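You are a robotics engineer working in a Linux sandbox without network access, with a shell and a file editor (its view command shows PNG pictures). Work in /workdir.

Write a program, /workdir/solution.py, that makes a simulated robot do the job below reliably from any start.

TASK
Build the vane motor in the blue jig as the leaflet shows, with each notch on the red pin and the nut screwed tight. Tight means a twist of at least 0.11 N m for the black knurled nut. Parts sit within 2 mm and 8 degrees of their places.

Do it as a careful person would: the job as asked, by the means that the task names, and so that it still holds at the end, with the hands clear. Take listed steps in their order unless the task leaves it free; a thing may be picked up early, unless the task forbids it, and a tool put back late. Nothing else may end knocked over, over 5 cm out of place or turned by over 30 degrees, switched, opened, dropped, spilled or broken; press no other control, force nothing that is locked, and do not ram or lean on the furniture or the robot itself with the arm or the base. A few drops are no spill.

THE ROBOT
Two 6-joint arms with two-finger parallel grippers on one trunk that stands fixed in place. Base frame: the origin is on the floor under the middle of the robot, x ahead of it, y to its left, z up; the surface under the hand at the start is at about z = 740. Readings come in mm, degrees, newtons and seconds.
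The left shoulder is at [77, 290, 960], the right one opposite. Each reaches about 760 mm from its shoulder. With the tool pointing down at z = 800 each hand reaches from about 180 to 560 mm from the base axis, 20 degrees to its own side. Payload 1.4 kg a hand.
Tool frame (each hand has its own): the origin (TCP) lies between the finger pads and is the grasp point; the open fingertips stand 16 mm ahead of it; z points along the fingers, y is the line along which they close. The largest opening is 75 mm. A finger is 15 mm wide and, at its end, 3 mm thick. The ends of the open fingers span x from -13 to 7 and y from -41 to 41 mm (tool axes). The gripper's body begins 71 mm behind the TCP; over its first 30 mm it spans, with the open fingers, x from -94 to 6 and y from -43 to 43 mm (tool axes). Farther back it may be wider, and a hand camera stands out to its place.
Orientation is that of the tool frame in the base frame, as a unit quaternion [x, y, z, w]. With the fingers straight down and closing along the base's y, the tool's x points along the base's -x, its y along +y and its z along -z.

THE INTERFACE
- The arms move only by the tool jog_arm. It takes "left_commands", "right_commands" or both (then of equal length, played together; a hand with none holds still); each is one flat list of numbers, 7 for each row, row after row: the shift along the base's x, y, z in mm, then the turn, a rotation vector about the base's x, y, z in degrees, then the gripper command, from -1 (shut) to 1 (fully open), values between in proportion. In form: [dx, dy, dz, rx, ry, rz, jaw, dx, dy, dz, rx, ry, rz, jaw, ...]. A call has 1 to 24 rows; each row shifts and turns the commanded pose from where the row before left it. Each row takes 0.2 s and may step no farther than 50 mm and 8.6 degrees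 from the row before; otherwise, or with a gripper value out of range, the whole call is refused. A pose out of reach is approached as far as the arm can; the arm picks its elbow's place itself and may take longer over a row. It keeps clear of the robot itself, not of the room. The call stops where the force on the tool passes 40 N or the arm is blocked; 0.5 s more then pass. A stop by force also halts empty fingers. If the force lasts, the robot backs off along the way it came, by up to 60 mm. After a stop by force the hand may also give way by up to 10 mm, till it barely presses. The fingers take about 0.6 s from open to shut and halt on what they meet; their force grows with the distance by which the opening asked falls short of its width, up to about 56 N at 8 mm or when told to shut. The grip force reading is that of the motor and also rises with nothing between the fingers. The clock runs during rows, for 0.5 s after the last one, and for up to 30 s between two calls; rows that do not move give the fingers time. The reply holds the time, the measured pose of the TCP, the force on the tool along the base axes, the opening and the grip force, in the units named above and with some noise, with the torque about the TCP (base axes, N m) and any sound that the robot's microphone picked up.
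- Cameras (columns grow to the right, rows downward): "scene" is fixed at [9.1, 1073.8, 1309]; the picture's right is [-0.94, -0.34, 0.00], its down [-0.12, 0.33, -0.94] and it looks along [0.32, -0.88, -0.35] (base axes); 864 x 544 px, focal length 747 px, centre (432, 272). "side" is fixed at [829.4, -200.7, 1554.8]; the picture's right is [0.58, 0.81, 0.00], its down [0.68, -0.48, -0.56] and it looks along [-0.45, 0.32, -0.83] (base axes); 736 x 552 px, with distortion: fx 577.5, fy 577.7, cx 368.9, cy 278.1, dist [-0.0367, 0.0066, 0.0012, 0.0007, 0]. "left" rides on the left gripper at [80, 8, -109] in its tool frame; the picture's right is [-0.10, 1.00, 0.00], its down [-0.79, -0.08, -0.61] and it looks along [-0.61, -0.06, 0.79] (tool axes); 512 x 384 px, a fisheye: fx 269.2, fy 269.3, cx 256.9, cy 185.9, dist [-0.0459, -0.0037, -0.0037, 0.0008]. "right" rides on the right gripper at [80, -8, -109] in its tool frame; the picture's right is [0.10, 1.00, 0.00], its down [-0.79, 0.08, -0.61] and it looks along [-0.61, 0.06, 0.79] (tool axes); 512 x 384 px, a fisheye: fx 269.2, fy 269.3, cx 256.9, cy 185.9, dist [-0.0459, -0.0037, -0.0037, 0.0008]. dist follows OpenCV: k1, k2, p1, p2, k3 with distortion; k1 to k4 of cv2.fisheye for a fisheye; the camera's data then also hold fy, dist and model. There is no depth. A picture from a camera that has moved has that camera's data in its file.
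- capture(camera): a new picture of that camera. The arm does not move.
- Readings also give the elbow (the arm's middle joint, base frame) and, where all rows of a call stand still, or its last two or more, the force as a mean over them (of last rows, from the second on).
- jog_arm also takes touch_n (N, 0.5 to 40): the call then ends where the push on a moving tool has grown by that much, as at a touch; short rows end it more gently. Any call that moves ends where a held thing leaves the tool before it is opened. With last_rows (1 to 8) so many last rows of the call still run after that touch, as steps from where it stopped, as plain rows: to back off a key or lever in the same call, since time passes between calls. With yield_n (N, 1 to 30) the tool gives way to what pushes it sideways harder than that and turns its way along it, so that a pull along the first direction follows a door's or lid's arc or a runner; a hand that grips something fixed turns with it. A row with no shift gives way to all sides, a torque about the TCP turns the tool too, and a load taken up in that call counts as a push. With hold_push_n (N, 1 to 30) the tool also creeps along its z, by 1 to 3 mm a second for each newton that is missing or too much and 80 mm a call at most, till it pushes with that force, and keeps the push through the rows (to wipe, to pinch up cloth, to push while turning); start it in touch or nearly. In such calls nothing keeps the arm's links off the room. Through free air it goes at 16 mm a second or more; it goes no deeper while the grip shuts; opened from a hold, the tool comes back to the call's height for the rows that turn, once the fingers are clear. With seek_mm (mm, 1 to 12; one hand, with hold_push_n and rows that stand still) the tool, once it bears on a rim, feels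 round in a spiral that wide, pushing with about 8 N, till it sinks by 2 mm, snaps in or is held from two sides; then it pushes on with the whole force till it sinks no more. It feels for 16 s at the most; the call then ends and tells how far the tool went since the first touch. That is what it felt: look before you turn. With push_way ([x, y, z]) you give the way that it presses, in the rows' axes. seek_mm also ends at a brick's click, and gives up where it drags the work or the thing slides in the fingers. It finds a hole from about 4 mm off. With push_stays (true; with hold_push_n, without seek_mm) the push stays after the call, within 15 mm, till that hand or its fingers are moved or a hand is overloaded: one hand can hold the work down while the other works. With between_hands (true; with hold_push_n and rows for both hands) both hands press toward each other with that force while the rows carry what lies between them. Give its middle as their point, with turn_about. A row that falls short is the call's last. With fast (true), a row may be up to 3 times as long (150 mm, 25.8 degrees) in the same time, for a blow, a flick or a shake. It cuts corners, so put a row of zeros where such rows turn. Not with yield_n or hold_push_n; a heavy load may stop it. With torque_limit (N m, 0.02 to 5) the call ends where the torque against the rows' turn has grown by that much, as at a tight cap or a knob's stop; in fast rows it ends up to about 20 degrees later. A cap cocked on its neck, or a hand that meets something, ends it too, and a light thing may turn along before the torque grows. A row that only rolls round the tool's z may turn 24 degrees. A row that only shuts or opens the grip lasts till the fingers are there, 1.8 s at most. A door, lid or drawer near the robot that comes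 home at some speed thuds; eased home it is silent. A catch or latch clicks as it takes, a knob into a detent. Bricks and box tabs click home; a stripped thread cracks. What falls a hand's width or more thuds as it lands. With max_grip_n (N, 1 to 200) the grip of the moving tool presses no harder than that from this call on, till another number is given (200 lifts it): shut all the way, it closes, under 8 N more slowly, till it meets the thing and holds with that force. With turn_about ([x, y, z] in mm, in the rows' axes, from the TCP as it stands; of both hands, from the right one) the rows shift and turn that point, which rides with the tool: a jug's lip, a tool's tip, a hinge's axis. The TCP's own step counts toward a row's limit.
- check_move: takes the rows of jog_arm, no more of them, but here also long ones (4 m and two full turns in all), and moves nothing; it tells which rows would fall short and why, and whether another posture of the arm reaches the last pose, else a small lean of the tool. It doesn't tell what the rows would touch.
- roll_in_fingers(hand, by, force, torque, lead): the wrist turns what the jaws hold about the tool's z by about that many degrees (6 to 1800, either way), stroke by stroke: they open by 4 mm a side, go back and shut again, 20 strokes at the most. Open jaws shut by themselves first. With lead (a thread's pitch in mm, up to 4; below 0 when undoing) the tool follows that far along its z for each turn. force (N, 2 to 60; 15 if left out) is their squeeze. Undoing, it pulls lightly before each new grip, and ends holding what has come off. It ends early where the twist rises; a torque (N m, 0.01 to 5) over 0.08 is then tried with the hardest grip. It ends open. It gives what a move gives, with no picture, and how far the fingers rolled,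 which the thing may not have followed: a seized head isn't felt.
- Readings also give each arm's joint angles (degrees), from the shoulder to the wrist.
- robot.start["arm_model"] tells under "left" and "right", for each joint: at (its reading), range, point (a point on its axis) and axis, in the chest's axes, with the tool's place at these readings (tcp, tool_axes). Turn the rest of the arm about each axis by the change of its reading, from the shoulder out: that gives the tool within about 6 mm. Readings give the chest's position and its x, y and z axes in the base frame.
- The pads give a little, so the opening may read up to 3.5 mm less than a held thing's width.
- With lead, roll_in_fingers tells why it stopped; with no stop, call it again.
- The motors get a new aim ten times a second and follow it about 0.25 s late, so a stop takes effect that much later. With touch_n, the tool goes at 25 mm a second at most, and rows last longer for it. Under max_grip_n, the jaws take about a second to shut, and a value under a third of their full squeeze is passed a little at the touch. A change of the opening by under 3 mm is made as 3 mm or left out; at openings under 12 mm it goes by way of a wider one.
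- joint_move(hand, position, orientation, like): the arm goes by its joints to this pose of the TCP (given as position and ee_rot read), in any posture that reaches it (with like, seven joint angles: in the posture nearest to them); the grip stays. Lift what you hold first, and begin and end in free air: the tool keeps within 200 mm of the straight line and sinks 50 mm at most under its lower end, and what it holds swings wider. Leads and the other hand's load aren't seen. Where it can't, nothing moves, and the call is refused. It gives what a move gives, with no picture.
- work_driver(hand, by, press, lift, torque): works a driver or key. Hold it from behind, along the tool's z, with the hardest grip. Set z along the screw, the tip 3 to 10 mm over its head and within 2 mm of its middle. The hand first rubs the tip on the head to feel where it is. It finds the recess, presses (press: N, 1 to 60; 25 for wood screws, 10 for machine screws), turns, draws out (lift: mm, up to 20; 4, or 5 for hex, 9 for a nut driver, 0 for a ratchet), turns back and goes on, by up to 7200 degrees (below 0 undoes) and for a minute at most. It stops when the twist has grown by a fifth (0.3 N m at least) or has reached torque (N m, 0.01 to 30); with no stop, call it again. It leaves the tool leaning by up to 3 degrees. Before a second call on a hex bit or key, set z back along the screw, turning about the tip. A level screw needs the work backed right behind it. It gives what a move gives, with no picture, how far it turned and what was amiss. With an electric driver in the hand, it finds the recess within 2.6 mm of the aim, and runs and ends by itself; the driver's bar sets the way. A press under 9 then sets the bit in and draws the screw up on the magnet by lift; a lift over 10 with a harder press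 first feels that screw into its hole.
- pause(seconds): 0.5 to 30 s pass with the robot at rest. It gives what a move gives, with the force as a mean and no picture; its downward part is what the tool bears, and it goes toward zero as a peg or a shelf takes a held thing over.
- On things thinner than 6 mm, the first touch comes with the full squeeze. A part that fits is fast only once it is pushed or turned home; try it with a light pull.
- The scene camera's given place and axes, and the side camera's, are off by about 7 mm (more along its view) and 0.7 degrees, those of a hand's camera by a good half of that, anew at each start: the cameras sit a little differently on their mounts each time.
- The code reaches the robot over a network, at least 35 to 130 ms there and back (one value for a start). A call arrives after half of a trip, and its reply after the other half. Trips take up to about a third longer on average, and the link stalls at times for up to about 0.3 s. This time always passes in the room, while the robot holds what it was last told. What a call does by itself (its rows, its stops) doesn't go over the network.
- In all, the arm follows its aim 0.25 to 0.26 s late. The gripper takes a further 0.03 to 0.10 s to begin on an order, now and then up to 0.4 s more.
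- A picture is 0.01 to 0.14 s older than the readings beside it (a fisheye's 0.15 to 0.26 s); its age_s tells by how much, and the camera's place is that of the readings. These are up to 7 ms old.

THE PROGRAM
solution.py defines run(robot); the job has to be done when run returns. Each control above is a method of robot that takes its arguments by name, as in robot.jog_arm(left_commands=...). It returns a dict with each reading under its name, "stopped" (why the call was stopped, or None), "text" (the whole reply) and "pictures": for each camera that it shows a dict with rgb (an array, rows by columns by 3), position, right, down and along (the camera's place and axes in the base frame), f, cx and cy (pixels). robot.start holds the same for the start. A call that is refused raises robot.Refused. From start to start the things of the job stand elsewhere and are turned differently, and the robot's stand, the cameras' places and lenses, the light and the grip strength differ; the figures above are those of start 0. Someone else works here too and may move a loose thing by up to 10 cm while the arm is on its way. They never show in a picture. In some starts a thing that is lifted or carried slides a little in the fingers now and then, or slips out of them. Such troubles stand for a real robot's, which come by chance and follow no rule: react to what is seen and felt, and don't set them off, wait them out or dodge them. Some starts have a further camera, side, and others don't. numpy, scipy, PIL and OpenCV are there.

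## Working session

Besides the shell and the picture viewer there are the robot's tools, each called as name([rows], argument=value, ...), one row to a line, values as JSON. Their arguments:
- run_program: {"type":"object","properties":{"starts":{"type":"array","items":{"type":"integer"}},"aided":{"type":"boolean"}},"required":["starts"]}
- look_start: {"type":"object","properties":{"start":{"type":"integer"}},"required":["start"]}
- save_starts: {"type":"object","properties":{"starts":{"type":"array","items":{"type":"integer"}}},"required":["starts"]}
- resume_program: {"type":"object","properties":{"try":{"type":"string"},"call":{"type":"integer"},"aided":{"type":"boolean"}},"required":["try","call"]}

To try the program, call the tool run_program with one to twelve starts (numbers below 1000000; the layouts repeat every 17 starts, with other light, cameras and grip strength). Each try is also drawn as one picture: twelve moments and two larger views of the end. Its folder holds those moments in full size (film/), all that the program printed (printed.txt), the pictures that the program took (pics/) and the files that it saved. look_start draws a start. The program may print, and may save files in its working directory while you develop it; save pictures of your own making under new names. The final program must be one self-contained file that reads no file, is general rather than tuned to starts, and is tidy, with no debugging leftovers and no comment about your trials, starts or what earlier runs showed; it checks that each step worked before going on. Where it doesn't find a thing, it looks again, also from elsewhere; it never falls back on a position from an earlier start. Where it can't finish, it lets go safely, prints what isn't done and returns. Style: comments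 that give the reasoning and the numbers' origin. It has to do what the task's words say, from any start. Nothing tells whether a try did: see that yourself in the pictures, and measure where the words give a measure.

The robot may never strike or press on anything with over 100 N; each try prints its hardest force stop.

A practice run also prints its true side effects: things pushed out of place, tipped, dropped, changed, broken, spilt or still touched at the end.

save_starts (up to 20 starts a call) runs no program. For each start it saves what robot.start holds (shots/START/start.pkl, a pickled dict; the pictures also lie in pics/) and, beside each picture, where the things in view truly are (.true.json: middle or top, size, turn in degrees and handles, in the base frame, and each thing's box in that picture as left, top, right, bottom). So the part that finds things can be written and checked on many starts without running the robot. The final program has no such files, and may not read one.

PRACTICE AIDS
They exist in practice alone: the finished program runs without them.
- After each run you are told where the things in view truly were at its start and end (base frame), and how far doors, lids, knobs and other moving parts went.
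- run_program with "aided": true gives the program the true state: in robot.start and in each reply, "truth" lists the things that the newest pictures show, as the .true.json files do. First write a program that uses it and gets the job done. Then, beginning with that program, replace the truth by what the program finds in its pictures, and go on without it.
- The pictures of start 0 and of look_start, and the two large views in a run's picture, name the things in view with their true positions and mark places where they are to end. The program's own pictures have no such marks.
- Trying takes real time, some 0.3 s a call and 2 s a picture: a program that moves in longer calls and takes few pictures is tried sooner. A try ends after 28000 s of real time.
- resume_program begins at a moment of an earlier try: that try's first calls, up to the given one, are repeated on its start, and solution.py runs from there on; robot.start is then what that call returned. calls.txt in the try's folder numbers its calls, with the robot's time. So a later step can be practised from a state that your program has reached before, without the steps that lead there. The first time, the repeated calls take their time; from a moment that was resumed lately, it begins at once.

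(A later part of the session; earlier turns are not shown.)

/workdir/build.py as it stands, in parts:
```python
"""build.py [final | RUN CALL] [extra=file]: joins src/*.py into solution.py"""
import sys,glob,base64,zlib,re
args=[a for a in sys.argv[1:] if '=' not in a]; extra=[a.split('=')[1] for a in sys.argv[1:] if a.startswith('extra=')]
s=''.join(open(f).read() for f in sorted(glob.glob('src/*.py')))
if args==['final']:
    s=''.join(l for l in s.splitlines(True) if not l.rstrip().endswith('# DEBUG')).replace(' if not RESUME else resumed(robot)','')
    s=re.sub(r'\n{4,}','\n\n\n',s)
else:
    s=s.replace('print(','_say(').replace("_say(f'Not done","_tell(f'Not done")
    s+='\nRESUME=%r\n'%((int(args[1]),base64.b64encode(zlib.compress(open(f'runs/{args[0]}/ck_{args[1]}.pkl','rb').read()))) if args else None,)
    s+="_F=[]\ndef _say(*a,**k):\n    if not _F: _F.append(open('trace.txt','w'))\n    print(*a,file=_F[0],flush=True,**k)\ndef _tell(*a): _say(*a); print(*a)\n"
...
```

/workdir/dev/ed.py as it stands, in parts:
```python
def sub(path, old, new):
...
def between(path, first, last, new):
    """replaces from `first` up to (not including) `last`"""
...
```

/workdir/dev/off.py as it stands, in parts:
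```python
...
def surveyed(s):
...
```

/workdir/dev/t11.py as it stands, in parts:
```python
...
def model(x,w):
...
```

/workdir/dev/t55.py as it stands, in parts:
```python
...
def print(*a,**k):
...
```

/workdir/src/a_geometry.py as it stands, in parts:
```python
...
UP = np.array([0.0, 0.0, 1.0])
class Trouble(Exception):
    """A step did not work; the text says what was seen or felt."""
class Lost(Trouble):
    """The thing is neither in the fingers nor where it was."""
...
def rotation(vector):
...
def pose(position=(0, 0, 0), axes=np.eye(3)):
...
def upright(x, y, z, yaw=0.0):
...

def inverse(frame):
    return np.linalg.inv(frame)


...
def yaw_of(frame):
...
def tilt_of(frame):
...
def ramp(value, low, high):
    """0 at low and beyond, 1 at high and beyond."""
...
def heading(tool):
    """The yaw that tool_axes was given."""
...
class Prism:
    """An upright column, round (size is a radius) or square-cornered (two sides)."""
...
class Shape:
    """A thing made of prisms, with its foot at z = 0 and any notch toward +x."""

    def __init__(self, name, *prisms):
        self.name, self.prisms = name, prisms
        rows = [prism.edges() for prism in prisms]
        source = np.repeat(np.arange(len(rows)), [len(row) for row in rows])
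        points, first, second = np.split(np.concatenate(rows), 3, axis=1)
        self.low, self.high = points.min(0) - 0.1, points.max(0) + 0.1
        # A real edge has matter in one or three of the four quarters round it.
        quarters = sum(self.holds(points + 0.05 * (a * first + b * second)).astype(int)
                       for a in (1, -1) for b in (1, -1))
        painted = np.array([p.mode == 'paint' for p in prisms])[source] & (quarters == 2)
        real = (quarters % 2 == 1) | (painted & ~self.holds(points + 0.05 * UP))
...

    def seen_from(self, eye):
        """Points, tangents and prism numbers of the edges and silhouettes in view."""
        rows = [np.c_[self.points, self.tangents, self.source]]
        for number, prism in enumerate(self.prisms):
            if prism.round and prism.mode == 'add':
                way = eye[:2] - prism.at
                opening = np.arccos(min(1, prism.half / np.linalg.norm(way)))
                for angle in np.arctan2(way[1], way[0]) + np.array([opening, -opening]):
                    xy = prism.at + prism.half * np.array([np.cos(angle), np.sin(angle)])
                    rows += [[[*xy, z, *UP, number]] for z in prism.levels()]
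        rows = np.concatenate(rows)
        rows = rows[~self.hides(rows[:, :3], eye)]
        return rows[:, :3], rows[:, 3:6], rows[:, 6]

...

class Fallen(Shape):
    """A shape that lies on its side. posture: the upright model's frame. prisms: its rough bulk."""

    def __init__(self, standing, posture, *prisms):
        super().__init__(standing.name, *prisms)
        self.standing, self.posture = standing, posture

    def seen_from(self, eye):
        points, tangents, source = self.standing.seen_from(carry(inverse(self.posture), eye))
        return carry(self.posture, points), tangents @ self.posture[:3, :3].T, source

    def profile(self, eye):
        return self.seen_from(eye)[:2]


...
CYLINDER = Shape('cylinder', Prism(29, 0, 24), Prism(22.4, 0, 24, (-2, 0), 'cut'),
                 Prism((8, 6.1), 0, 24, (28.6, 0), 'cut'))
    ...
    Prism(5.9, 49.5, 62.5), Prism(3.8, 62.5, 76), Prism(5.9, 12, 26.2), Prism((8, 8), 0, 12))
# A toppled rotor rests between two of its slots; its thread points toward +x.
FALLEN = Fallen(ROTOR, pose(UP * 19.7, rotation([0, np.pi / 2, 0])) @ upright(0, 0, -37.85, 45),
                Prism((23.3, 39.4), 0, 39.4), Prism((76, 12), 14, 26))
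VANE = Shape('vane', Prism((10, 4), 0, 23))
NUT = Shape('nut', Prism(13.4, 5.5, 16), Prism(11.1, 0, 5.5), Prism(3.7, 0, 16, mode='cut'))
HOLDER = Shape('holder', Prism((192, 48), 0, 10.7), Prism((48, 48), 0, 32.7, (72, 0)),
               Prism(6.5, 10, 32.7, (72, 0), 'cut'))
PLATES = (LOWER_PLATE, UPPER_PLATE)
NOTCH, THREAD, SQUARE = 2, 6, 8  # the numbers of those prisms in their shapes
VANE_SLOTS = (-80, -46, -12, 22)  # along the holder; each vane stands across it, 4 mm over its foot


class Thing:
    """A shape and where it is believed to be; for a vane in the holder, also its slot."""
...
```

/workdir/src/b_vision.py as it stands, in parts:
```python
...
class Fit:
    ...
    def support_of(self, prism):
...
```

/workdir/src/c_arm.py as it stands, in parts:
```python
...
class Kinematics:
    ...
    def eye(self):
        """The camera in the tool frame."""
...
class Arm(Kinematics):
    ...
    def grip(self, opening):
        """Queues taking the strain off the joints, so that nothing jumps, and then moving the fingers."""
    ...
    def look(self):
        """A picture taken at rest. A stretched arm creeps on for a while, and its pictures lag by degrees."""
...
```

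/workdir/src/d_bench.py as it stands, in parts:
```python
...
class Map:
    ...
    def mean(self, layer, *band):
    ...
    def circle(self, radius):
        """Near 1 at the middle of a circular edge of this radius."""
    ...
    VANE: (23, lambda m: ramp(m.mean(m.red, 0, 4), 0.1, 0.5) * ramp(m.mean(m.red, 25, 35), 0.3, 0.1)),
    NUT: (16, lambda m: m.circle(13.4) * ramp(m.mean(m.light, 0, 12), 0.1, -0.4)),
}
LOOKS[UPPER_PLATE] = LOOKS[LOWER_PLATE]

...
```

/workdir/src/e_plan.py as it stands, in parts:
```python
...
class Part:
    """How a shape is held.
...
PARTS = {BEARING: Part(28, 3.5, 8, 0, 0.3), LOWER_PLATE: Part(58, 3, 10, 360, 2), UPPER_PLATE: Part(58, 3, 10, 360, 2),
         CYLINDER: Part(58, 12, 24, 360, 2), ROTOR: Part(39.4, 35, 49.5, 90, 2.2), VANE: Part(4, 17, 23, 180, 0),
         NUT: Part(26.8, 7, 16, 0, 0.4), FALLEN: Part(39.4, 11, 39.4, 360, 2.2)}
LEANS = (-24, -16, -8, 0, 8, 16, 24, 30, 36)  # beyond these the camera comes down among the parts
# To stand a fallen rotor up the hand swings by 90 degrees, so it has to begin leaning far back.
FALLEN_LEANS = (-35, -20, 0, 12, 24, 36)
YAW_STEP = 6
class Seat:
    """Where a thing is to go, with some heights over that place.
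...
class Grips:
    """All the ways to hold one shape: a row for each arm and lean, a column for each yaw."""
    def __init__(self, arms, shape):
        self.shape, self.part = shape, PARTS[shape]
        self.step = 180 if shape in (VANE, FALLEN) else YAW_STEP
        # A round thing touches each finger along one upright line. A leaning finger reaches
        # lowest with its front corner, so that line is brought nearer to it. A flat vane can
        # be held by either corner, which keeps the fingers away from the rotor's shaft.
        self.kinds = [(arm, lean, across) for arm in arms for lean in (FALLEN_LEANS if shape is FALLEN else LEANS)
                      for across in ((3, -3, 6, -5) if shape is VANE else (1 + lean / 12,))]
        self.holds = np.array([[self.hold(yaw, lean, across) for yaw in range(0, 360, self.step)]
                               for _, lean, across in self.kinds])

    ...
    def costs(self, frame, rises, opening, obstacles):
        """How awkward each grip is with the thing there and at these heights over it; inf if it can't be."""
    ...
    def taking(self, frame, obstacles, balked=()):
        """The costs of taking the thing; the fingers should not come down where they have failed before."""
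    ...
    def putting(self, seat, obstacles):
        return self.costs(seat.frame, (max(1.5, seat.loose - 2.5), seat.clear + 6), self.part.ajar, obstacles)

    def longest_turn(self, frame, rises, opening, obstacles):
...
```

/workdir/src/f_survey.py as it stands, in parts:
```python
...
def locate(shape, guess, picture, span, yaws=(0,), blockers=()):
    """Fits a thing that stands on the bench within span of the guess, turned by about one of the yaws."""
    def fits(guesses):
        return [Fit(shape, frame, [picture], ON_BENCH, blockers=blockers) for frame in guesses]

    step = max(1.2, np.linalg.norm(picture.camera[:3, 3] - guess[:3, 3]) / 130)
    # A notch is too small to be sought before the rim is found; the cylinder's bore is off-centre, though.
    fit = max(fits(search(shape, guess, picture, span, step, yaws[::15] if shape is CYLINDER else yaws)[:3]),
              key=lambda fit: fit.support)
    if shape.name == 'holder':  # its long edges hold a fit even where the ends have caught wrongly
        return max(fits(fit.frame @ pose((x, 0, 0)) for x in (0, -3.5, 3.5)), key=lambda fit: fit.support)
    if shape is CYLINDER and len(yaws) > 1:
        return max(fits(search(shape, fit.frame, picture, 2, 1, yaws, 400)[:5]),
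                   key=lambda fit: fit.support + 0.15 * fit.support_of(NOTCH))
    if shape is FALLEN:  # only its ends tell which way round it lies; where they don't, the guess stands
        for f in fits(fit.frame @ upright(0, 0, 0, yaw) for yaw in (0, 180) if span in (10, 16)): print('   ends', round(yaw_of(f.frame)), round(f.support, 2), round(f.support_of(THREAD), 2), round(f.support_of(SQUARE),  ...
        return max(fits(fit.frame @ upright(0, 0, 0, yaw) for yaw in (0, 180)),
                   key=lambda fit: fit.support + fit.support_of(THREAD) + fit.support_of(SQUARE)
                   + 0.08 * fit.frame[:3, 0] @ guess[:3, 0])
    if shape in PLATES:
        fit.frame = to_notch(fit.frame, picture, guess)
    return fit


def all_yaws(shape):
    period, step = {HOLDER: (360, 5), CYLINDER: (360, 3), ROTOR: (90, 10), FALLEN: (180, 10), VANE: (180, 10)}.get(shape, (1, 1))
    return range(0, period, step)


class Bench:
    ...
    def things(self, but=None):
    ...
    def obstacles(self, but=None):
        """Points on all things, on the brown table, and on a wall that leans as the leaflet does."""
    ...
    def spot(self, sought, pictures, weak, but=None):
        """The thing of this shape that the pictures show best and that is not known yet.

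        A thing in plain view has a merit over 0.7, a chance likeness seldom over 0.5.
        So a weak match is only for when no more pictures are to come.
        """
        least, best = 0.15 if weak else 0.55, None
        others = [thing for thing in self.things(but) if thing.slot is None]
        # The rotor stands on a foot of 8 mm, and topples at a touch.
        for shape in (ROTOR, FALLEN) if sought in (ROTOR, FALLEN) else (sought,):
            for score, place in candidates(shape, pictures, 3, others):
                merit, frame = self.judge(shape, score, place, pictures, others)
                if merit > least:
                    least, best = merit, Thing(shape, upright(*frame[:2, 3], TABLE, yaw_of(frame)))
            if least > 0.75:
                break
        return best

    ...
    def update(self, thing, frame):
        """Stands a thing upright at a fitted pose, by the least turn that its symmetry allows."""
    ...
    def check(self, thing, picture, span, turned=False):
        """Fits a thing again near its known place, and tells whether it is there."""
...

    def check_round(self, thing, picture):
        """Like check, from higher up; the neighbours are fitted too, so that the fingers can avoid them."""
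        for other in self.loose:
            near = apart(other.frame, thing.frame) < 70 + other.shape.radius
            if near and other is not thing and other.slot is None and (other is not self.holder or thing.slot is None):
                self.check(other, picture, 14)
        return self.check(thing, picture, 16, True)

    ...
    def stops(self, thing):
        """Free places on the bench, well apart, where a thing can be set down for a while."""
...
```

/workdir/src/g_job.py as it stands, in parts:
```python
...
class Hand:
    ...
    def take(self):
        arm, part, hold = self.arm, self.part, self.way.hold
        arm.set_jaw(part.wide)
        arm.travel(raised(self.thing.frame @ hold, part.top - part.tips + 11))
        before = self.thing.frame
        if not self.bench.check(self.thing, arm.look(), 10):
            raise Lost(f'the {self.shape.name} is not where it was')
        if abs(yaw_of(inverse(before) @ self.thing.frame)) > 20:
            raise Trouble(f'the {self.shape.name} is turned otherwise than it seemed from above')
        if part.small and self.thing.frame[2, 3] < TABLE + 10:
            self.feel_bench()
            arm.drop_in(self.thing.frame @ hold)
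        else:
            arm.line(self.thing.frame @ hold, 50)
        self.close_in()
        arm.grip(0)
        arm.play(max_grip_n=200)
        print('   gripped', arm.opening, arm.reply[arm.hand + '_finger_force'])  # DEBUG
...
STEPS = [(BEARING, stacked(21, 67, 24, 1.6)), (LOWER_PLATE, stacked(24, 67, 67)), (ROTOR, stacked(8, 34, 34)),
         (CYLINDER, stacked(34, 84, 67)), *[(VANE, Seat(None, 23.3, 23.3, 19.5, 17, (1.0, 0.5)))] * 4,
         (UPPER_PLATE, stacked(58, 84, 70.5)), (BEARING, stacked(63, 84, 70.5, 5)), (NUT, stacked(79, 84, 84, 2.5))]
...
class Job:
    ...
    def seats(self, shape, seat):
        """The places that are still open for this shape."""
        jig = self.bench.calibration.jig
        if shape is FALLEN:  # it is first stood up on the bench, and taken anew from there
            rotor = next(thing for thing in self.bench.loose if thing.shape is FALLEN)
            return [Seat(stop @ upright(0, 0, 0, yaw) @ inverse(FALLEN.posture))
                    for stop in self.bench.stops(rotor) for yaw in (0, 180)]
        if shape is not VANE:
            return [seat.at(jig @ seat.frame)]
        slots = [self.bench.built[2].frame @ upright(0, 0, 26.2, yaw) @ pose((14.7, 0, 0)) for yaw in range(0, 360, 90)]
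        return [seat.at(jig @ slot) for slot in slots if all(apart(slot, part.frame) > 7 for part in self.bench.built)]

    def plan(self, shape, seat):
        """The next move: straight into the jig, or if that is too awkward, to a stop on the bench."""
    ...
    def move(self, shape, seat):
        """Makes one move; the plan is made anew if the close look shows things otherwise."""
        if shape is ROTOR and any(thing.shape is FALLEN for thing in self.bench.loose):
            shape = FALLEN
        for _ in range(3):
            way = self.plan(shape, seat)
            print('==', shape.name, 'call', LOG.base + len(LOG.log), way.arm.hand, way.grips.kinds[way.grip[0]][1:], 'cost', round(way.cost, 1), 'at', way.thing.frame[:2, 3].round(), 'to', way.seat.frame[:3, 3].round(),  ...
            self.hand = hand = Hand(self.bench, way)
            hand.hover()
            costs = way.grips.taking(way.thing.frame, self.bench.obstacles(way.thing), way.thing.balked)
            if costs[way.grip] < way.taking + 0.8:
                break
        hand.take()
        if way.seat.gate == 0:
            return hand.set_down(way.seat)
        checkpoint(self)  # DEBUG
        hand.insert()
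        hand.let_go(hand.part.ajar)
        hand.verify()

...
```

```bash
cd /workdir && grep -n "FALLEN" src/*.py | cut -c1-170; cat dev/t50.py
```

```text
src/a_geometry.py:286:FALLEN = Fallen(ROTOR, pose(UP * 19.7, rotation([0, np.pi / 2, 0])) @ upright(0, 0, -37.85, 45),
src/d_bench.py:67:    FALLEN: (22, lambda m: 1.5 * m.mean(np.linalg.norm(m.edges, axis=2), 0, 22)
src/e_plan.py:19:         NUT: Part(26.8, 7, 16, 0, 0.4), FALLEN: Part(39.4, 11, 39.4, 360, 2.2)}
src/e_plan.py:22:FALLEN_LEANS = (-35, -20, 0, 12, 24, 36)
src/e_plan.py:54:        self.step = 180 if shape in (VANE, FALLEN) else YAW_STEP
src/e_plan.py:58:        self.kinds = [(arm, lean, across) for arm in arms for lean in (FALLEN_LEANS if shape is FALLEN else LEANS)
src/e_plan.py:76:        near = np.r_[obstacles[far < 200 if self.shape is FALLEN else near], [[0, 0, 0]]]
src/f_survey.py:38:    if shape is FALLEN:  # only its ends tell which way round it lies; where they don't, the guess stands
src/f_survey.py:49:    period, step = {HOLDER: (360, 5), CYLINDER: (360, 3), ROTOR: (90, 10), FALLEN: (180, 10), VANE: (180, 10)}.get(shape, (1, 1))
src/f_survey.py:143:        for shape in (ROTOR, FALLEN) if sought in (ROTOR, FALLEN) else (sought,):
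src/f_survey.py:156:        long = shape in (HOLDER, FALLEN)  # a map shows the middle of these only roughly
src/f_survey.py:167:        print('   ', 'fallen' * (shape is FALLEN), shape.name, place[:2, 3], round(score, 2), [(round(float(f.support), 2), round(yaw_of(f.frame))) fo
src/f_survey.py:235:        if thing.shape is FALLEN and tilt_of(frame) > 45:
src/f_survey.py:236:            thing.shape, frame = ROTOR, frame @ FALLEN.posture
src/f_survey.py:301:                for yaw in ((0, 45, 90, 135) if thing.shape in (VANE, FALLEN) else (0,))]
src/g_job.py:399:        if shape is FALLEN:  # it is first stood up on the bench, and taken anew from there
src/g_job.py:400:            rotor = next(thing for thing in self.bench.loose if thing.shape is FALLEN)
src/g_job.py:401:            return [Seat(stop @ upright(0, 0, 0, yaw) @ inverse(FALLEN.posture))
src/g_job.py:442:        if shape is ROTOR and any(thing.shape is FALLEN for thing in self.bench.loose):
src/g_job.py:443:            shape = FALLEN
exec(open('/workdir/dev/off.py').read())
rng=np.random.default_rng(int(sys.argv[1]))
for s in range(int(sys.argv[1]),17,2):
    rng=np.random.default_rng(s)
    job=surveyed(s); b=job.bench
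    for sh in (BEARING,LOWER_PLATE):
        t=[o for o in b.loose if o.shape is sh][0]; b.loose.remove(t); b.built.append(Thing(sh,STEPS[len(b.built)][1].frame))
    r=[o for o in b.loose if o.shape is ROTOR][0]; x=r.frame[:3,3].copy()
    for k in range(int(sys.argv[2])):
        r.shape=FALLEN
        while True:
            a=rng.uniform(0,6.3); r.frame=upright(*(x[:2]+rng.uniform(50,110)*np.array([np.cos(a),np.sin(a)])),TABLE,rng.uniform(0,360))
            if r.frame[1,3]<b.edge-40 and not any(o.shape.covers(carry(inverse(o.frame)@r.frame,FALLEN.points),3).any() for o in b.things(r)): break
        out='%d at %s yaw %d:'%(s,r.frame[:2,3].round(),yaw_of(r.frame))
        for leg in range(1):
            for A in job.arms: A.bend=29
            t0=time.time()
            try: w=job.plan(r.shape,STEPS[2][1])
            except Trouble as e:
                G=Grips(job.arms,FALLEN); O=b.obstacles(r); S=job.seats(FALLEN,None); P=[G.putting(q,O).min() for q in S]
                out+=' FAIL take %.1f free take %.1f stops %d good seats %d'%(G.taking(r.frame,O).min(),G.taking(r.frame,O[:0]).min(),len(S)//8,np.isfinite(P).sum()); break
            out+=' [%s %d c%.1f ->%s %s %ds]'%(w.arm.hand[0],w.grips.kinds[w.grip[0]][1],w.cost,w.seat.frame[:2,3].round(),'up' if tilt_of(w.seat.frame)>45 else 'jig' if w.seat.gate else 'stop',time.time()-t0)
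            if w.seat.gate: break
            b.update(r,w.seat.frame)
        print(out,flush=True)
```

```bash
cd /workdir && rm -rf src_bak13 && cp -r src src_bak13 && cat > /tmp/e3.py <<'EOF'
exec(open('/workdir/dev/ed.py').read())
between('a','class Fallen(Shape):','    def seen_from(self, eye):\n        points, tangents, source = self.standing','''class Fallen(Shape):
    """A shape that is off its foot, until a swing about y by so many degrees makes the better shape of it.

    posture: the frame of the standing model. prisms: its rough bulk.
    """

    def __init__(self, standing, posture, swing, better, *prisms):
        super().__init__(standing.name, *prisms)
        self.standing, self.posture, self.better = standing, posture, better
        self.righted = posture @ inverse(better.posture)  # the better shape's frame in this one's
        self.swung = tipped(0, 90 - swing) @ inverse(self.righted)  # this frame after the swing, over a place

''')
sub('a','''    """A thing made of prisms, with its foot at z = 0 and any notch toward +x."""

''','''    """A thing made of prisms, with its foot at z = 0 and any notch toward +x."""

    posture = np.eye(4)

''')
sub('a','''def inverse(frame):''','''def tipped(height, degrees):
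    """A frame at this height whose z axis is tipped toward +x."""
    return pose(UP * height, rotation([0, np.radians(degrees), 0]))


def inverse(frame):''')
between('a','# A toppled rotor rests','HOLDER = Shape(','''VANE = Shape('vane', Prism((10, 4), 0, 23))
NUT = Shape('nut', Prism(13.4, 4.6, 16), Prism(9, 0, 4.6), Prism(4, 0, 16, mode='cut'))
# A toppled rotor rests between two of its slots; its thread points toward +x.
FALLEN = Fallen(ROTOR, tipped(19.7, 90) @ upright(0, 0, -37.85, 45), 90, ROTOR,
                Prism((23.3, 39.4), 0, 39.4), Prism((76, 12), 14, 26))
# A nut that has dropped may lie on its knurl or its face. So low over the bench the hand
# has room for a swing of 80 degrees; from there the nut tips the rest of the way.
LYING = Fallen(NUT, tipped(13.4, 90) @ pose(UP * -10.3), 80, NUT, Prism((16, 26.8), 0, 26.8))
UPTURNED = Fallen(NUT, tipped(16, 180), 80, LYING, Prism(13.4, 0, 16))
''')
sub('a',"NOTCH, THREAD, SQUARE = 2, 6, 8  # the numbers of those prisms in their shapes\n",
"""BOSS, NOTCH, THREAD, SQUARE = 1, 2, 6, 8  # the numbers of those prisms in their shapes
ENDS = {FALLEN: (THREAD, SQUARE), LYING: (BOSS,)}  # what tells which way round these lie
""")
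sub('d','''    NUT: (16, lambda m: m.circle(13.4) * ramp(m.mean(m.light, 0, 12), 0.1, -0.4)),
''','''    NUT: (16, lambda m: m.circle(13.4) * ramp(m.mean(m.light, 0, 12), 0.1, -0.4)),
    LYING: (14, lambda m: ramp(m.mean(m.light, 22, 30) - m.mean(m.light, 0, 9), 0, 1.5)),
''')
sub('e','''         NUT: Part(26.8, 7, 16, 0, 0.4), FALLEN: Part(39.4, 11, 39.4, 360, 2.2)}''',
'''         NUT: Part(26.8, 7, 16, 0, 0.4), FALLEN: Part(39.4, 11, 39.4, 360, 2.2),
         LYING: Part(26.8, 6, 26.8, 360, 0.4), UPTURNED: Part(26.8, 2.5, 10, 180, 0.4)}''')
sub('e','''# To stand a fallen rotor up the hand swings by 90 degrees, so it has to begin leaning far back.
FALLEN_LEANS = (-35, -20, 0, 12, 24, 36)''','''FALLEN_LEANS = (-35, -30, -20, 0, 12, 24, 36)  # a swing that rights a thing has to begin far back''')
sub('e','''        self.shape, self.part = shape, PARTS[shape]
        self.step = 180 if shape in (VANE, FALLEN) else YAW_STEP''','''        self.shape, self.part, self.fallen = shape, PARTS[shape], isinstance(shape, Fallen)
        self.step = 180 if shape is VANE or self.fallen else YAW_STEP''')
sub('e','(FALLEN_LEANS if shape is FALLEN else LEANS)','(FALLEN_LEANS if self.fallen else LEANS)')
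sub('e','far < 200 if self.shape is FALLEN else near','far < 200 if self.fallen else near')
sub('f','''    if shape is FALLEN:  # only its ends tell which way round it lies; where they don't, the guess stands
''','''    if shape in ENDS:  # where its ends don't tell, the guess stands
''')
sub('f',"round(f.support_of(THREAD), 2), round(f.support_of(SQUARE), 2))  # DEBUG","[round(f.support_of(k), 2) for k in ENDS[shape]])  # DEBUG")
sub('f','''fit.support + fit.support_of(THREAD) + fit.support_of(SQUARE)
''','''fit.support + sum(map(fit.support_of, ENDS[shape]))
''')
between('f',"    period, step = {HOLDER: (360, 5)","    return range(0, period, step)","""    period, step = {HOLDER: (360, 5), CYLINDER: (360, 3), ROTOR: (90, 10),
                    FALLEN: (180, 10), LYING: (180, 10), VANE: (180, 10)}.get(shape, (1, 1))
""")
sub('f','''        # The rotor stands on a foot of 8 mm, and topples at a touch.
        for shape in (ROTOR, FALLEN) if sought in (ROTOR, FALLEN) else (sought,):
''','''        # The rotor stands on a foot of 8 mm, and topples at a touch; the nut is nearly as high as wide.
        for shape in {'rotor': (ROTOR, FALLEN), 'nut': (NUT, LYING)}.get(sought.name, (sought,)):
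''')
sub('f',"long = shape in (HOLDER, FALLEN)  # a map shows the middle of these only roughly","long = shape in (HOLDER, *ENDS)  # a map shows the middle of these only roughly")
sub('f',"'fallen' * (shape is FALLEN)","'fallen' * (shape in ENDS)")
sub('f','''        if thing.shape is FALLEN and tilt_of(frame) > 45:
            thing.shape, frame = ROTOR, frame @ FALLEN.posture
''','''        if isinstance(thing.shape, Fallen) and tilt_of(frame) > 45:
            thing.shape, frame = thing.shape.better, frame @ thing.shape.righted
''')
sub('f',"if thing.shape in (VANE, FALLEN) else (0,))]","if thing.shape in (VANE, UPTURNED, *ENDS) else (0,))]")
sub('f','''    def check_round(self''','''    def check_nut(self, nut, picture):
        """Tells which face is up. Only a close look shows the boss: over 0.6 of its rim if so, else under 0.45."""
        fits = {shape: locate(shape, nut.frame, picture, 4, blockers=self.things(nut)) for shape in (NUT, UPTURNED)}
        print('   boss', [round(fit.support, 2) for fit in fits.values()], round(fits[UPTURNED].support_of(BOSS), 2))  # DEBUG
        shape = UPTURNED if fits[UPTURNED].support + fits[UPTURNED].support_of(BOSS) > fits[NUT].support + 0.5 else NUT
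        if shape is not nut.shape:
            nut.shape, nut.frame = shape, upright(*nut.frame[:3, 3], heading(picture.tool))

    def check_round(self''')
sub('g','''        before = self.thing.frame
        if not self.bench.check(self.thing, arm.look(), 10):
            raise Lost(f'the {self.shape.name} is not where it was')
        if abs(yaw_of(inverse(before) @ self.thing.frame)) > 20:
            raise Trouble(f'the {self.shape.name} is turned otherwise than it seemed from above')
''','''        before, picture = self.thing.frame, arm.look()
        there = self.bench.check(self.thing, picture, 10)
        if self.shape in (NUT, UPTURNED):
            self.bench.check_nut(self.thing, picture)
        if self.thing.shape is not self.shape or abs(yaw_of(inverse(before) @ self.thing.frame)) > 20:
            raise Trouble(f'the {self.shape.name} is turned otherwise than it seemed from above')
        if not there:
            raise Lost(f'the {self.shape.name} is not where it was')
''')
between('g',"        if shape is FALLEN:  # it is first stood up","        if shape is not VANE:",'''        if isinstance(shape, Fallen):  # it is first righted on the bench, and taken anew from there
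            thing = next(thing for thing in self.bench.loose if thing.shape is shape)
            return [Seat(stop @ upright(0, 0, 0, yaw) @ shape.swung) for stop in self.bench.stops(thing) for yaw in (0, 180)]
''')
sub('g','''        if shape is ROTOR and any(thing.shape is FALLEN for thing in self.bench.loose):
            shape = FALLEN
''','''        shape = next(thing.shape for thing in self.bench.loose if thing.shape.name == shape.name)
''')
sub('g',"print('==', shape.name, 'call'","print('==', shape.name + ' off its foot' * isinstance(shape, Fallen), 'call'")
EOF
python3 /tmp/e3.py && cat dev/wrap.py | head -80
```

```text
# ======== practice wrapper ========
import pickle as _pk, traceback as _tb, time as _time, io as _io
np.set_printoptions(suppress=True,linewidth=200)
class _Log:
    def __init__(s,robot): s.r=robot; s.start=robot.start; s.Refused=robot.Refused; s.log=[]; s.notes=[]; s.base=0; s.start0=robot.start
    def __getattr__(s,name):
        f=getattr(s.r,name)
        def g(**k):
            r=f(**k); s.log.append((name,k,r)); return r
        return g
def _named(): return {k:v for k,v in globals().items() if isinstance(v,Shape) or (isinstance(v,type) and v.__module__==Shape.__module__)}
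class _P(_pk.Pickler):
    def persistent_id(s,o):
        if o is LOG: return 'LOG'
        if isinstance(o,(Shape,type)): return next((k for k,v in _named().items() if v is o),None)
    def reducer_override(s,o):
        import copyreg
        if type(o) in _named().values() and not isinstance(o,Shape): return (copyreg._reconstructor,(type(o),object,None),o.__dict__)
        return NotImplemented
class _U(_pk.Unpickler):
    def persistent_load(s,k): return globals()[k]
def checkpoint(job):
    with open('ck_%d.pkl'%(LOG.base+len(LOG.log)),'wb') as f: _P(f).dump((job,LOG.start0))
def resumed(robot):
    import base64,zlib
    job,LOG.start0=_U(_io.BytesIO(zlib.decompress(base64.b64decode(RESUME[1])))).load(); LOG.base=RESUME[0]
    return job
_run=run
def run(robot):
    global LOG
    LOG=_Log(robot); t=_time.process_time()
    LOG.start0={k:({c:{a:b for a,b in p.items() if a!='rgb'} for c,p in v.items()} if k=='pictures' else v) for k,v in robot.start.items()}
    try: _run(LOG)
    except BaseException: _tb.print_exc()
    print('calls',len(LOG.log),'cpu %.0f'%(_time.process_time()-t))
    _pk.dump((LOG.start0,LOG.log,LOG.notes),open('log.pkl','wb'))
```

```bash
cd /workdir && cat > /tmp/e4.py <<'EOF'
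exec(open('/workdir/dev/ed.py').read())
sub('e','UPTURNED: Part(26.8, 2.5, 10, 180, 0.4)','UPTURNED: Part(26.8, 2.5, 10, 360, 0.4)')
sub('f','locate(shape, nut.frame, picture, 4, blockers','locate(shape, nut.frame, picture, 10, blockers')
EOF
python3 /tmp/e4.py; cat > dev/t61.py <<'EOF'
exec(open('/workdir/dev/t59.py').read().split("if __name__")[0])
for run,k,up,p,f in D:
  d=np.linalg.norm(p.camera[:3,3]-f[:3,3])
  if 158<d<200 and p.fingers.half>18:
    F=[locate(sh,f,p,12) for sh in (NUT,UPTURNED)]
    print(run,k,'UP' if up else '  ',round(d),np.array([x.support for x in F]),round(F[1].support_of(BOSS),2),round(F[1].support+F[1].support_of(BOSS)-F[0].support,2))
EOF
cat > dev/t62.py <<'EOF'
exec(open('/workdir/dev/off.py').read())
for s in range(int(sys.argv[1]),17,2):
    rng=np.random.default_rng(s)
    job=surveyed(s); b=job.bench
    for sh,seat in STEPS[:-1]:
        t=[o for o in b.loose if o.shape is sh][0]; b.loose.remove(t); b.built.append(Thing(sh,seat.frame if sh is not VANE else upright(14.7,0,34)))
    r=[o for o in b.loose if o.shape is NUT][0]; x=r.frame[:3,3].copy()
    r.shape=UPTURNED; r.frame=upright(*x,rng.uniform(-90,90))
    out='%d at %s yaw %d:'%(s,r.frame[:2,3].round(),yaw_of(r.frame))
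    for leg in range(6):
        for A in job.arms: A.bend=29
        t0=time.time()
        try: w=job.plan(r.shape,STEPS[-1][1])
        except Trouble as e: out+=' FAIL'; break
        out+=' [%s %d c%.1f ->%s %s %ds]'%(w.arm.hand[0],w.grips.kinds[w.grip[0]][1],w.cost,w.seat.frame[:2,3].round(),'swing' if tilt_of(w.seat.frame)>45 else 'jig' if w.seat.gate else 'stop',time.time()-t0)
        if w.seat.gate: break
        b.update(r,w.seat.frame); out+=' z%.1f'%r.frame[2,3]
    print(out,flush=True)
EOF
export OMP_NUM_THREADS=1 OPENBLAS_NUM_THREADS=1; timeout 500 python3 dev/t61.py > /tmp/a.txt 2>&1 & timeout 500 python3 dev/t62.py 0 > /tmp/b.txt 2>&1; wait; sort -k3,3 /tmp/a.txt | awk '{print $NF, $0}' | sort -n | cut -d' ' -f2- | tail -14; cat /tmp/b.txt
```

```text
032_start208 264    177 [0.72 0.45] 0.18 -0.09
029_start162 248    159 [0.62 0.44] 0.13 -0.04
029_start167 264    176 [0.77 0.58] 0.16 -0.03
030_start170 349    164 [0.73 0.44] 0.28 -0.02
029_start162 246    181 [0.7  0.53] 0.18 0.0
030_start175 271    167 [0.74 0.54] 0.23 0.03
029_start167 262    176 [0.7  0.53] 0.22 0.05
032_start203 252    172 [0.1  0.07] 0.11 0.08
032_start203 252    172 [0.1  0.07] 0.11 0.08
030_start191 256    169 [0.67 0.49] 0.35 0.17
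032_start204 454 UP 174 [0.64 0.66] 0.74 0.76
032_start204 509 UP 174 [0.63 0.66] 0.76 0.79
032_start204 380 UP 172 [0.56 0.68] 0.71 0.84
032_start204 651 UP 177 [0.56 0.63] 0.77 0.84
0 at [ 573. -175.] yaw 24: [r 12 c11.3 ->[352.   4.] stop 8s] z740.0 [r -30 c6.1 ->[360.   4.] swing 4s] z740.0 [l 0 c9.2 ->[352.   4.] stop 6s] z740.0 [l -30 c6.1 ->[367.   4.] swing 5s] z740.0 [l 0 c0.1 ->[492.  99.] jig 1s]
2 at [ 483. -301.] yaw -42: [r 0 c9.2 ->[364. -68.] stop 9s] z740.0 [r -30 c6.1 ->[372.   4.] swing 7s] z740.0 [l 12 c10.2 ->[364.   4.] stop 8s] z740.0 [l -30 c6.1 ->[379.   4.] swing 4s] z740.0 [r 0 c0.1 ->[496. -51.] jig 0s]
4 at [ 244. -112.] yaw 79: [r 0 c9.2 ->[280. -92.] stop 7s] z740.0 [r -30 c6.1 ->[348. -80.] swing 4s] z740.0 [l 12 c10.2 ->[328. -80.] stop 11s] z740.0 [r -30 c6.1 ->[343. -80.] swing 7s] z740.0 [l 0 c0.1 ->[330. 108.] jig 1s]
6 at [412. 107.] yaw 6: [r 24 c11.4 ->[352.   4.] stop 11s] z740.0 [r -30 c6.1 ->[360.   4.] swing 7s] z740.0 [r 0 c9.2 ->[352.  16.] stop 8s] z740.0 [r -30 c6.1 ->[367.  16.] swing 4s] z740.0 [l 0 c0.1 ->[491.  61.] jig 1s]
8 at [ 307. -104.] yaw -31: [r -30 c6.1 ->[360.  16.] swing 4s] z740.0 [l 12 c10.2 ->[352.  16.] stop 10s] z740.0 [l -30 c6.1 ->[367.  16.] swing 5s] z740.0 [l 0 c0.1 ->[444. 111.] jig 1s]
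10 at [318. -33.] yaw 82: [l 0 c9.2 ->[352.   4.] stop 8s] z740.0 [l -30 c6.1 ->[360.   4.] swing 5s] z740.0 [l 0 c9.2 ->[352.   4.] stop 7s] z740.0 [l -30 c6.1 ->[367.   4.] swing 5s] z740.0 [r -8 c1.5 ->[506.   1.] jig 1s]
12 at [642.  46.] yaw -44: FAIL
14 at [ 570. -132.] yaw 59: [r 24 c11.4 ->[352.   4.] stop 7s] z740.0 [l -30 c6.1 ->[360.   4.] swing 5s] z740.0 [l 0 c9.2 ->[352.   4.] stop 7s] z740.0 [l -30 c6.1 ->[367.   4.] swing 5s] z740.0 [l 0 c0.1 ->[506. 147.] jig 0s]
16 at [253. 121.] yaw 12: FAIL
```

```bash
cd /workdir && cat > /tmp/e5.py <<'EOF'
exec(open('/workdir/dev/ed.py').read())
sub('e','UPTURNED: Part(26.8, 2.5, 10, 360, 0.4)','UPTURNED: Part(26.8, 2.5, 10, 0, 0.4)')
sub('e','self.step = 180 if shape is VANE or self.fallen else YAW_STEP','self.step = 180 if shape in (VANE, *ENDS) else YAW_STEP')
sub('e','''        return self.costs(seat.frame, (max(1.5, seat.loose - 2.5), seat.clear + 6), self.part.ajar, obstacles)
''','''        costs = self.costs(seat.frame, (max(1.5, seat.loose - 2.5), seat.clear + 6), self.part.ajar, obstacles)
        if self.shape is UPTURNED:  # where its first swing ends, the second begins with the same grip
            costs += self.taking(seat.frame @ inverse(UPTURNED.swung), obstacles)
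        return costs
''')
sub('f','''            thing.shape, frame = thing.shape.better, frame @ thing.shape.righted
''','''            spin = upright(0, 0, 0, np.degrees(np.arctan2(frame[2, 1], frame[2, 0])))  # a swing leaves x on top
            thing.shape, frame = thing.shape.better, frame @ spin @ thing.shape.righted
''')
between('f','    def check_nut(','    def check_round(','''    def check_nut(self, nut, picture):
        """Finds which face is up. In a close look a boss on top gains 0.75 of support, chance 0.2 at most."""
        plain, boss = (locate(shape, nut.frame, picture, 10, blockers=self.things(nut)) for shape in (NUT, UPTURNED))
        print('   boss', round(plain.support, 2), round(boss.support, 2), round(boss.support_of(BOSS), 2))  # DEBUG
        nut.shape = UPTURNED if boss.support + boss.support_of(BOSS) - plain.support > 0.5 else NUT

''')
EOF
python3 /tmp/e5.py; export OMP_NUM_THREADS=1 OPENBLAS_NUM_THREADS=1; timeout 560 python3 dev/t62.py 0 > /tmp/b.txt 2>&1 &  timeout 560 python3 dev/t62.py 1 > /tmp/a.txt 2>&1; wait; cat /tmp/a.txt /tmp/b.txt
```

```text
1 at [499. 201.] yaw 2: [l 0 c12.2 ->[352.   4.] stop 69s] z740.0 [r -30 c9.1 ->[352.  12.] swing 45s] z740.0 [l 0 c9.2 ->[352.   4.] stop 7s] z740.0 [l -30 c6.1 ->[367.   4.] swing 4s] z740.0 [l 0 c0.1 ->[506. 108.] jig 0s]
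3 at [271. -36.] yaw -74: [r -30 c9.1 ->[292.  -0.] swing 53s] z740.0 [r 0 c9.2 ->[352.   4.] stop 7s] z740.0 [r -30 c6.1 ->[367.   4.] swing 5s] z740.0 [l 0 c0.1 ->[449.   3.] jig 1s]
5 at [ 417. -208.] yaw 54: [r -30 c9.1 ->[360. -92.] swing 43s] z740.0 [r -30 c7.8 ->[367. -92.] swing 6s] z740.0 [l 0 c0.1 ->[390. 106.] jig 0s]
7 at [ 399. -197.] yaw 22: [r -30 c9.1 ->[352.  24.] swing 41s] z740.0 [l 0 c9.2 ->[352.  16.] stop 7s] z740.0 [r -30 c6.1 ->[367.  16.] swing 4s] z740.0 [l 0 c0.1 ->[462. 100.] jig 1s]
9 at [225.  58.] yaw 66: [r -20 c16.5 ->[352. -80.] stop 49s] z740.0 [r -30 c9.1 ->[ 348. -140.] swing 38s] z740.0 [r -30 c6.1 ->[367. -92.] swing 4s] z740.0 [l 0 c0.1 ->[343. 106.] jig 0s]
11 at [306.  55.] yaw -66: [r -30 c9.1 ->[340. -48.] swing 42s] z740.0 [r -30 c6.3 ->[367.   4.] swing 6s] z740.0 [r 0 c0.1 ->[458.  -9.] jig 1s]
13 at [542. 153.] yaw 65: [l 12 c13.2 ->[304.   4.] stop 57s] z740.0 [r -30 c9.1 ->[304.  12.] swing 42s] z740.0 [l 0 c9.2 ->[304.   4.] stop 7s] z740.0 [l -30 c6.1 ->[304. -11.] swing 4s] z740.0 [l 0 c0.1 ->[453. 151.] jig 0s]
0 at [ 573. -175.] yaw 24: [r -30 c9.1 ->[352.  12.] swing 45s] z740.0 [l 0 c9.2 ->[352.   4.] stop 8s] z740.0 [l -30 c6.1 ->[367.   4.] swing 5s] z740.0 [l 0 c0.1 ->[492.  99.] jig 0s]
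2 at [ 483. -301.] yaw -42: [r -30 c9.1 ->[364. -60.] swing 49s] z740.0 [r -30 c6.2 ->[379.   4.] swing 7s] z740.0 [r 0 c0.1 ->[496. -51.] jig 1s]
4 at [ 244. -112.] yaw 79: [r -30 c10.8 ->[346. -86.] swing 46s] z740.0 [r 0 c9.2 ->[328. -80.] stop 7s] z740.0 [r -30 c6.1 ->[343. -80.] swing 4s] z740.0 [l 0 c0.1 ->[330. 108.] jig 1s]
6 at [412. 107.] yaw 6: [r -30 c9.1 ->[352.  12.] swing 45s] z740.0 [l 0 c9.2 ->[352.  16.] stop 7s] z740.0 [r -30 c6.1 ->[367.  16.] swing 4s] z740.0 [l 0 c0.1 ->[491.  61.] jig 1s]
8 at [ 307. -104.] yaw -31: [l -30 c9.1 ->[352.   8.] swing 42s] z740.0 [l 0 c9.3 ->[352.  16.] stop 6s] z740.0 [l -30 c6.1 ->[367.  16.] swing 4s] z740.0 [l 0 c0.1 ->[444. 111.] jig 1s]
10 at [318. -33.] yaw 82: [r -30 c9.1 ->[400. -36.] swing 42s] z740.0 [r 0 c9.2 ->[352.   4.] stop 6s] z740.0 [r -30 c6.1 ->[367.   4.] swing 4s] z740.0 [r -8 c1.5 ->[506.   1.] jig 0s]
12 at [642.  46.] yaw -44: [l 36 c16.3 ->[388. -56.] stop 47s] z740.0 [r -30 c9.1 ->[396. -56.] swing 35s] z740.0 [r 0 c9.2 ->[388. -56.] stop 6s] z740.0 [r -30 c6.1 ->[403. -56.] swing 4s] z740.0 [l 0 c0.2 ->[548. 164.] jig 0s]
14 at [ 570. -132.] yaw 59: [r -30 c9.1 ->[352.  12.] swing 40s] z740.0 [l 0 c9.2 ->[352.   4.] stop 7s] z740.0 [l -30 c6.1 ->[367.   4.] swing 5s] z740.0 [l 0 c0.1 ->[506. 147.] jig 0s]
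```

```bash
cd /workdir && cat > dev/t63.py <<'EOF'
exec(open('/workdir/dev/off.py').read())
job=surveyed(0); b=job.bench
for sh,seat in STEPS[:-1]:
    t=[o for o in b.loose if o.shape is sh][0]; b.loose.remove(t); b.built.append(Thing(sh,seat.frame if sh is not VANE else upright(14.7,0,34)))
r=[o for o in b.loose if o.shape is NUT][0]; r.shape=UPTURNED
w=job.plan(r.shape,STEPS[-1][1]); T=w.seat.frame@w.hold
print(w.cost,w.arm.hand,w.grip,'tool z',T[:3,2],'y',T[:3,1],heading(T))
b.update(r,w.seat.frame); print(r.frame[:3,3],yaw_of(r.frame))
G=Grips(job.arms,LYING); print([(a.hand[0],l) for a,l,_ in G.kinds]); print(G.taking(r.frame,b.obstacles(r)).T)
EOF
python3 dev/t63.py
```

```text
9.149999999999999 right (np.int64(8), np.int64(44)) tool z [ 0.25  0.78 -0.58] y [-0.87 -0.09 -0.49] 109.24902421509326
[352.   4. 740.] 90.0
[('l', -35), ('l', -30), ('l', -20), ('l', 0), ('l', 12), ('l', 24), ('l', 36), ('r', -35), ('r', -30), ('r', -20), ('r', 0), ('r', 12), ('r', 24), ('r', 36)]
[[ inf  inf  inf  inf  inf  inf  inf  inf  inf 3.69 0.05 0.55 1.15 1.75]
 [ inf  inf 2.73 0.05 0.55 1.15 1.75  inf  inf  inf  inf  inf  inf  inf]]
```

```bash
cd /workdir && cat > /tmp/e6.py <<'EOF'
exec(open('/workdir/dev/ed.py').read())
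sub('e','''        if self.shape is UPTURNED:  # where its first swing ends, the second begins with the same grip
            costs += self.taking(seat.frame @ inverse(UPTURNED.swung), obstacles)
''','''        if self.shape is UPTURNED:  # the fingers stay level, and the second swing begins with the same grip
            costs[:, 1:] = np.inf
            if costs.min() < np.inf:
                costs += self.taking(seat.frame @ inverse(UPTURNED.swung), obstacles)
''')
EOF
python3 /tmp/e6.py; export OMP_NUM_THREADS=1 OPENBLAS_NUM_THREADS=1; timeout 300 python3 dev/t62.py 0 > /tmp/b.txt 2>&1 &  timeout 300 python3 dev/t62.py 1 > /tmp/a.txt 2>&1; wait; cat /tmp/a.txt /tmp/b.txt; python3 build.py 032_start204 373 && echo built
```

```text
1 at [499. 201.] yaw 2: [l 0 c12.2 ->[352.   4.] stop 52s] z740.0 [l -30 c9.1 ->[340.  56.] swing 36s] z740.0 [l -30 c6.1 ->[367.   4.] swing 4s] z740.0 [l 0 c0.1 ->[506. 108.] jig 0s]
3 at [271. -36.] yaw -74: [r -30 c9.3 ->[ 328. -108.] swing 30s] z740.0 [r -30 c6.1 ->[367.   4.] swing 4s] z740.0 [l 0 c0.1 ->[449.   3.] jig 1s]
5 at [ 417. -208.] yaw 54: [r -30 c9.1 ->[358. -98.] swing 28s] z740.0 [r -30 c6.1 ->[367. -92.] swing 4s] z740.0 [l 0 c0.1 ->[390. 106.] jig 0s]
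7 at [ 399. -197.] yaw 22: [r -30 c9.1 ->[ 358. -110.] swing 31s] z740.0 [r -30 c6.1 ->[367.  16.] swing 5s] z740.0 [l 0 c0.1 ->[462. 100.] jig 1s]
9 at [225.  58.] yaw 66: [r -20 c16.5 ->[352. -80.] stop 44s] z740.0 [r -30 c9.1 ->[ 348. -140.] swing 30s] z740.0 [r -30 c6.1 ->[367. -92.] swing 4s] z740.0 [l 0 c0.1 ->[343. 106.] jig 0s]
0 at [ 573. -175.] yaw 24: [r -30 c9.1 ->[346. -62.] swing 35s] z740.0 [r -30 c6.1 ->[367.   4.] swing 5s] z740.0 [l 0 c0.1 ->[492.  99.] jig 0s]
2 at [ 483. -301.] yaw -42: [r -30 c9.1 ->[364. -60.] swing 30s] z740.0 [r -30 c6.2 ->[379.   4.] swing 7s] z740.0 [r 0 c0.1 ->[496. -51.] jig 0s]
4 at [ 244. -112.] yaw 79: [r -30 c11.7 ->[280. -84.] swing 22s] z740.0 [r -30 c8.7 ->[343. -80.] swing 6s] z740.0 [l 0 c0.1 ->[330. 108.] jig 0s]
6 at [412. 107.] yaw 6: [r -30 c9.1 ->[ 358. -122.] swing 30s] z740.0 [r -30 c6.1 ->[367.  16.] swing 4s] z740.0 [l 0 c0.1 ->[491.  61.] jig 1s]
8 at [ 307. -104.] yaw -31: [r -30 c9.1 ->[358. -62.] swing 32s] z740.0 [r -30 c6.1 ->[367.  16.] swing 4s] z740.0 [l 0 c0.1 ->[444. 111.] jig 0s]
10 at [318. -33.] yaw 82: [r -30 c9.1 ->[ 358. -206.] swing 39s] z740.0 [r -30 c6.1 ->[367.   4.] swing 5s] z740.0 [r -8 c1.5 ->[506.   1.] jig 1s]
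built
```

resume_program(try="032_start204", call=373, aided=true)

```text
start 204: the program ran to its end; ended at 1160 s after 201 calls; force stops 0; side effects: none; picture: runs/033_start204/film.png
truly, at the start (base frame, mm): ball bearing middle [503.0, -141.0, 744.0], turned -51.0 degrees; bronze end plate middle [451.0, 224.0, 745.0], turned -91.0 degrees; ball bearing middle [331.0, -7.0, 744.0], turned 112.0 degrees; bronze end plate middle [552.0, 177.0, 745.0], turned -141.0 degrees; dark motor cylinder middle [399.0, 75.0, 752.0], turned 69.0 degrees; slotted rotor middle [322.0, 137.0, 778.0], turned -178.0 degrees; fibre vane middle [543.0, -56.0, 755.0], turned -102.0 degrees; fibre vane middle [510.0, -49.0, 755.0], turned -102.0 degrees; fibre vane middle [477.0, -42.0, 755.0], turned -102.0 degrees; fibre vane middle [443.0, -35.0, 755.0], turned -102.0 degrees; black knurled nut middle [581.0, -177.0, 748.0], turned 7.0 degrees; blue tray middle [420.0, 572.0, 771.0], turned -90.0 degrees; nylon parts holder middle [522.0, -52.0, 756.0], turned 78.0 degrees; fine P400 sanding disc middle [590.0, 373.0, 761.0], turned 115.0 degrees; wooden bar holder middle [603.0, 572.0, 768.0], turned -90.0 degrees
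truly, at the end (base frame, mm): ball bearing middle [500.0, 100.0, 807.0], turned 39.0 degrees; bronze end plate middle [500.0, 100.0, 769.0], turned -90.0 degrees; ball bearing middle [500.0, 100.0, 765.0], turned -157.0 degrees; bronze end plate middle [500.0, 100.0, 803.0], turned -91.0 degrees; dark motor cylinder middle [500.0, 100.0, 786.0], turned -88.0 degrees; slotted rotor middle [500.0, 100.0, 786.0], turned -94.0 degrees; fibre vane middle [498.0, 81.0, 785.0], turned -94.0 degrees; fibre vane middle [483.0, 102.0, 785.0], turned 176.0 degrees; fibre vane middle [501.0, 115.0, 785.0], turned -94.0 degrees; fibre vane middle [515.0, 99.0, 785.0], turned -4.0 degrees; black knurled nut middle [500.0, 100.0, 819.0], turned -108.0 degrees; yellow-taped bundle middle [185.0, -480.0, 758.0], turned -179.0 degrees; red-taped bundle middle [115.0, -480.0, 758.0], turned -180.0 degrees; blue-taped bundle middle [45.0, -480.0, 758.0], turned 179.0 degrees; blue tray middle [420.0, 572.0, 771.0], turned -90.0 degrees; fine P400 sanding disc middle [590.0, 373.0, 761.0], turned 115.0 degrees
calls 201 cpu 68
```

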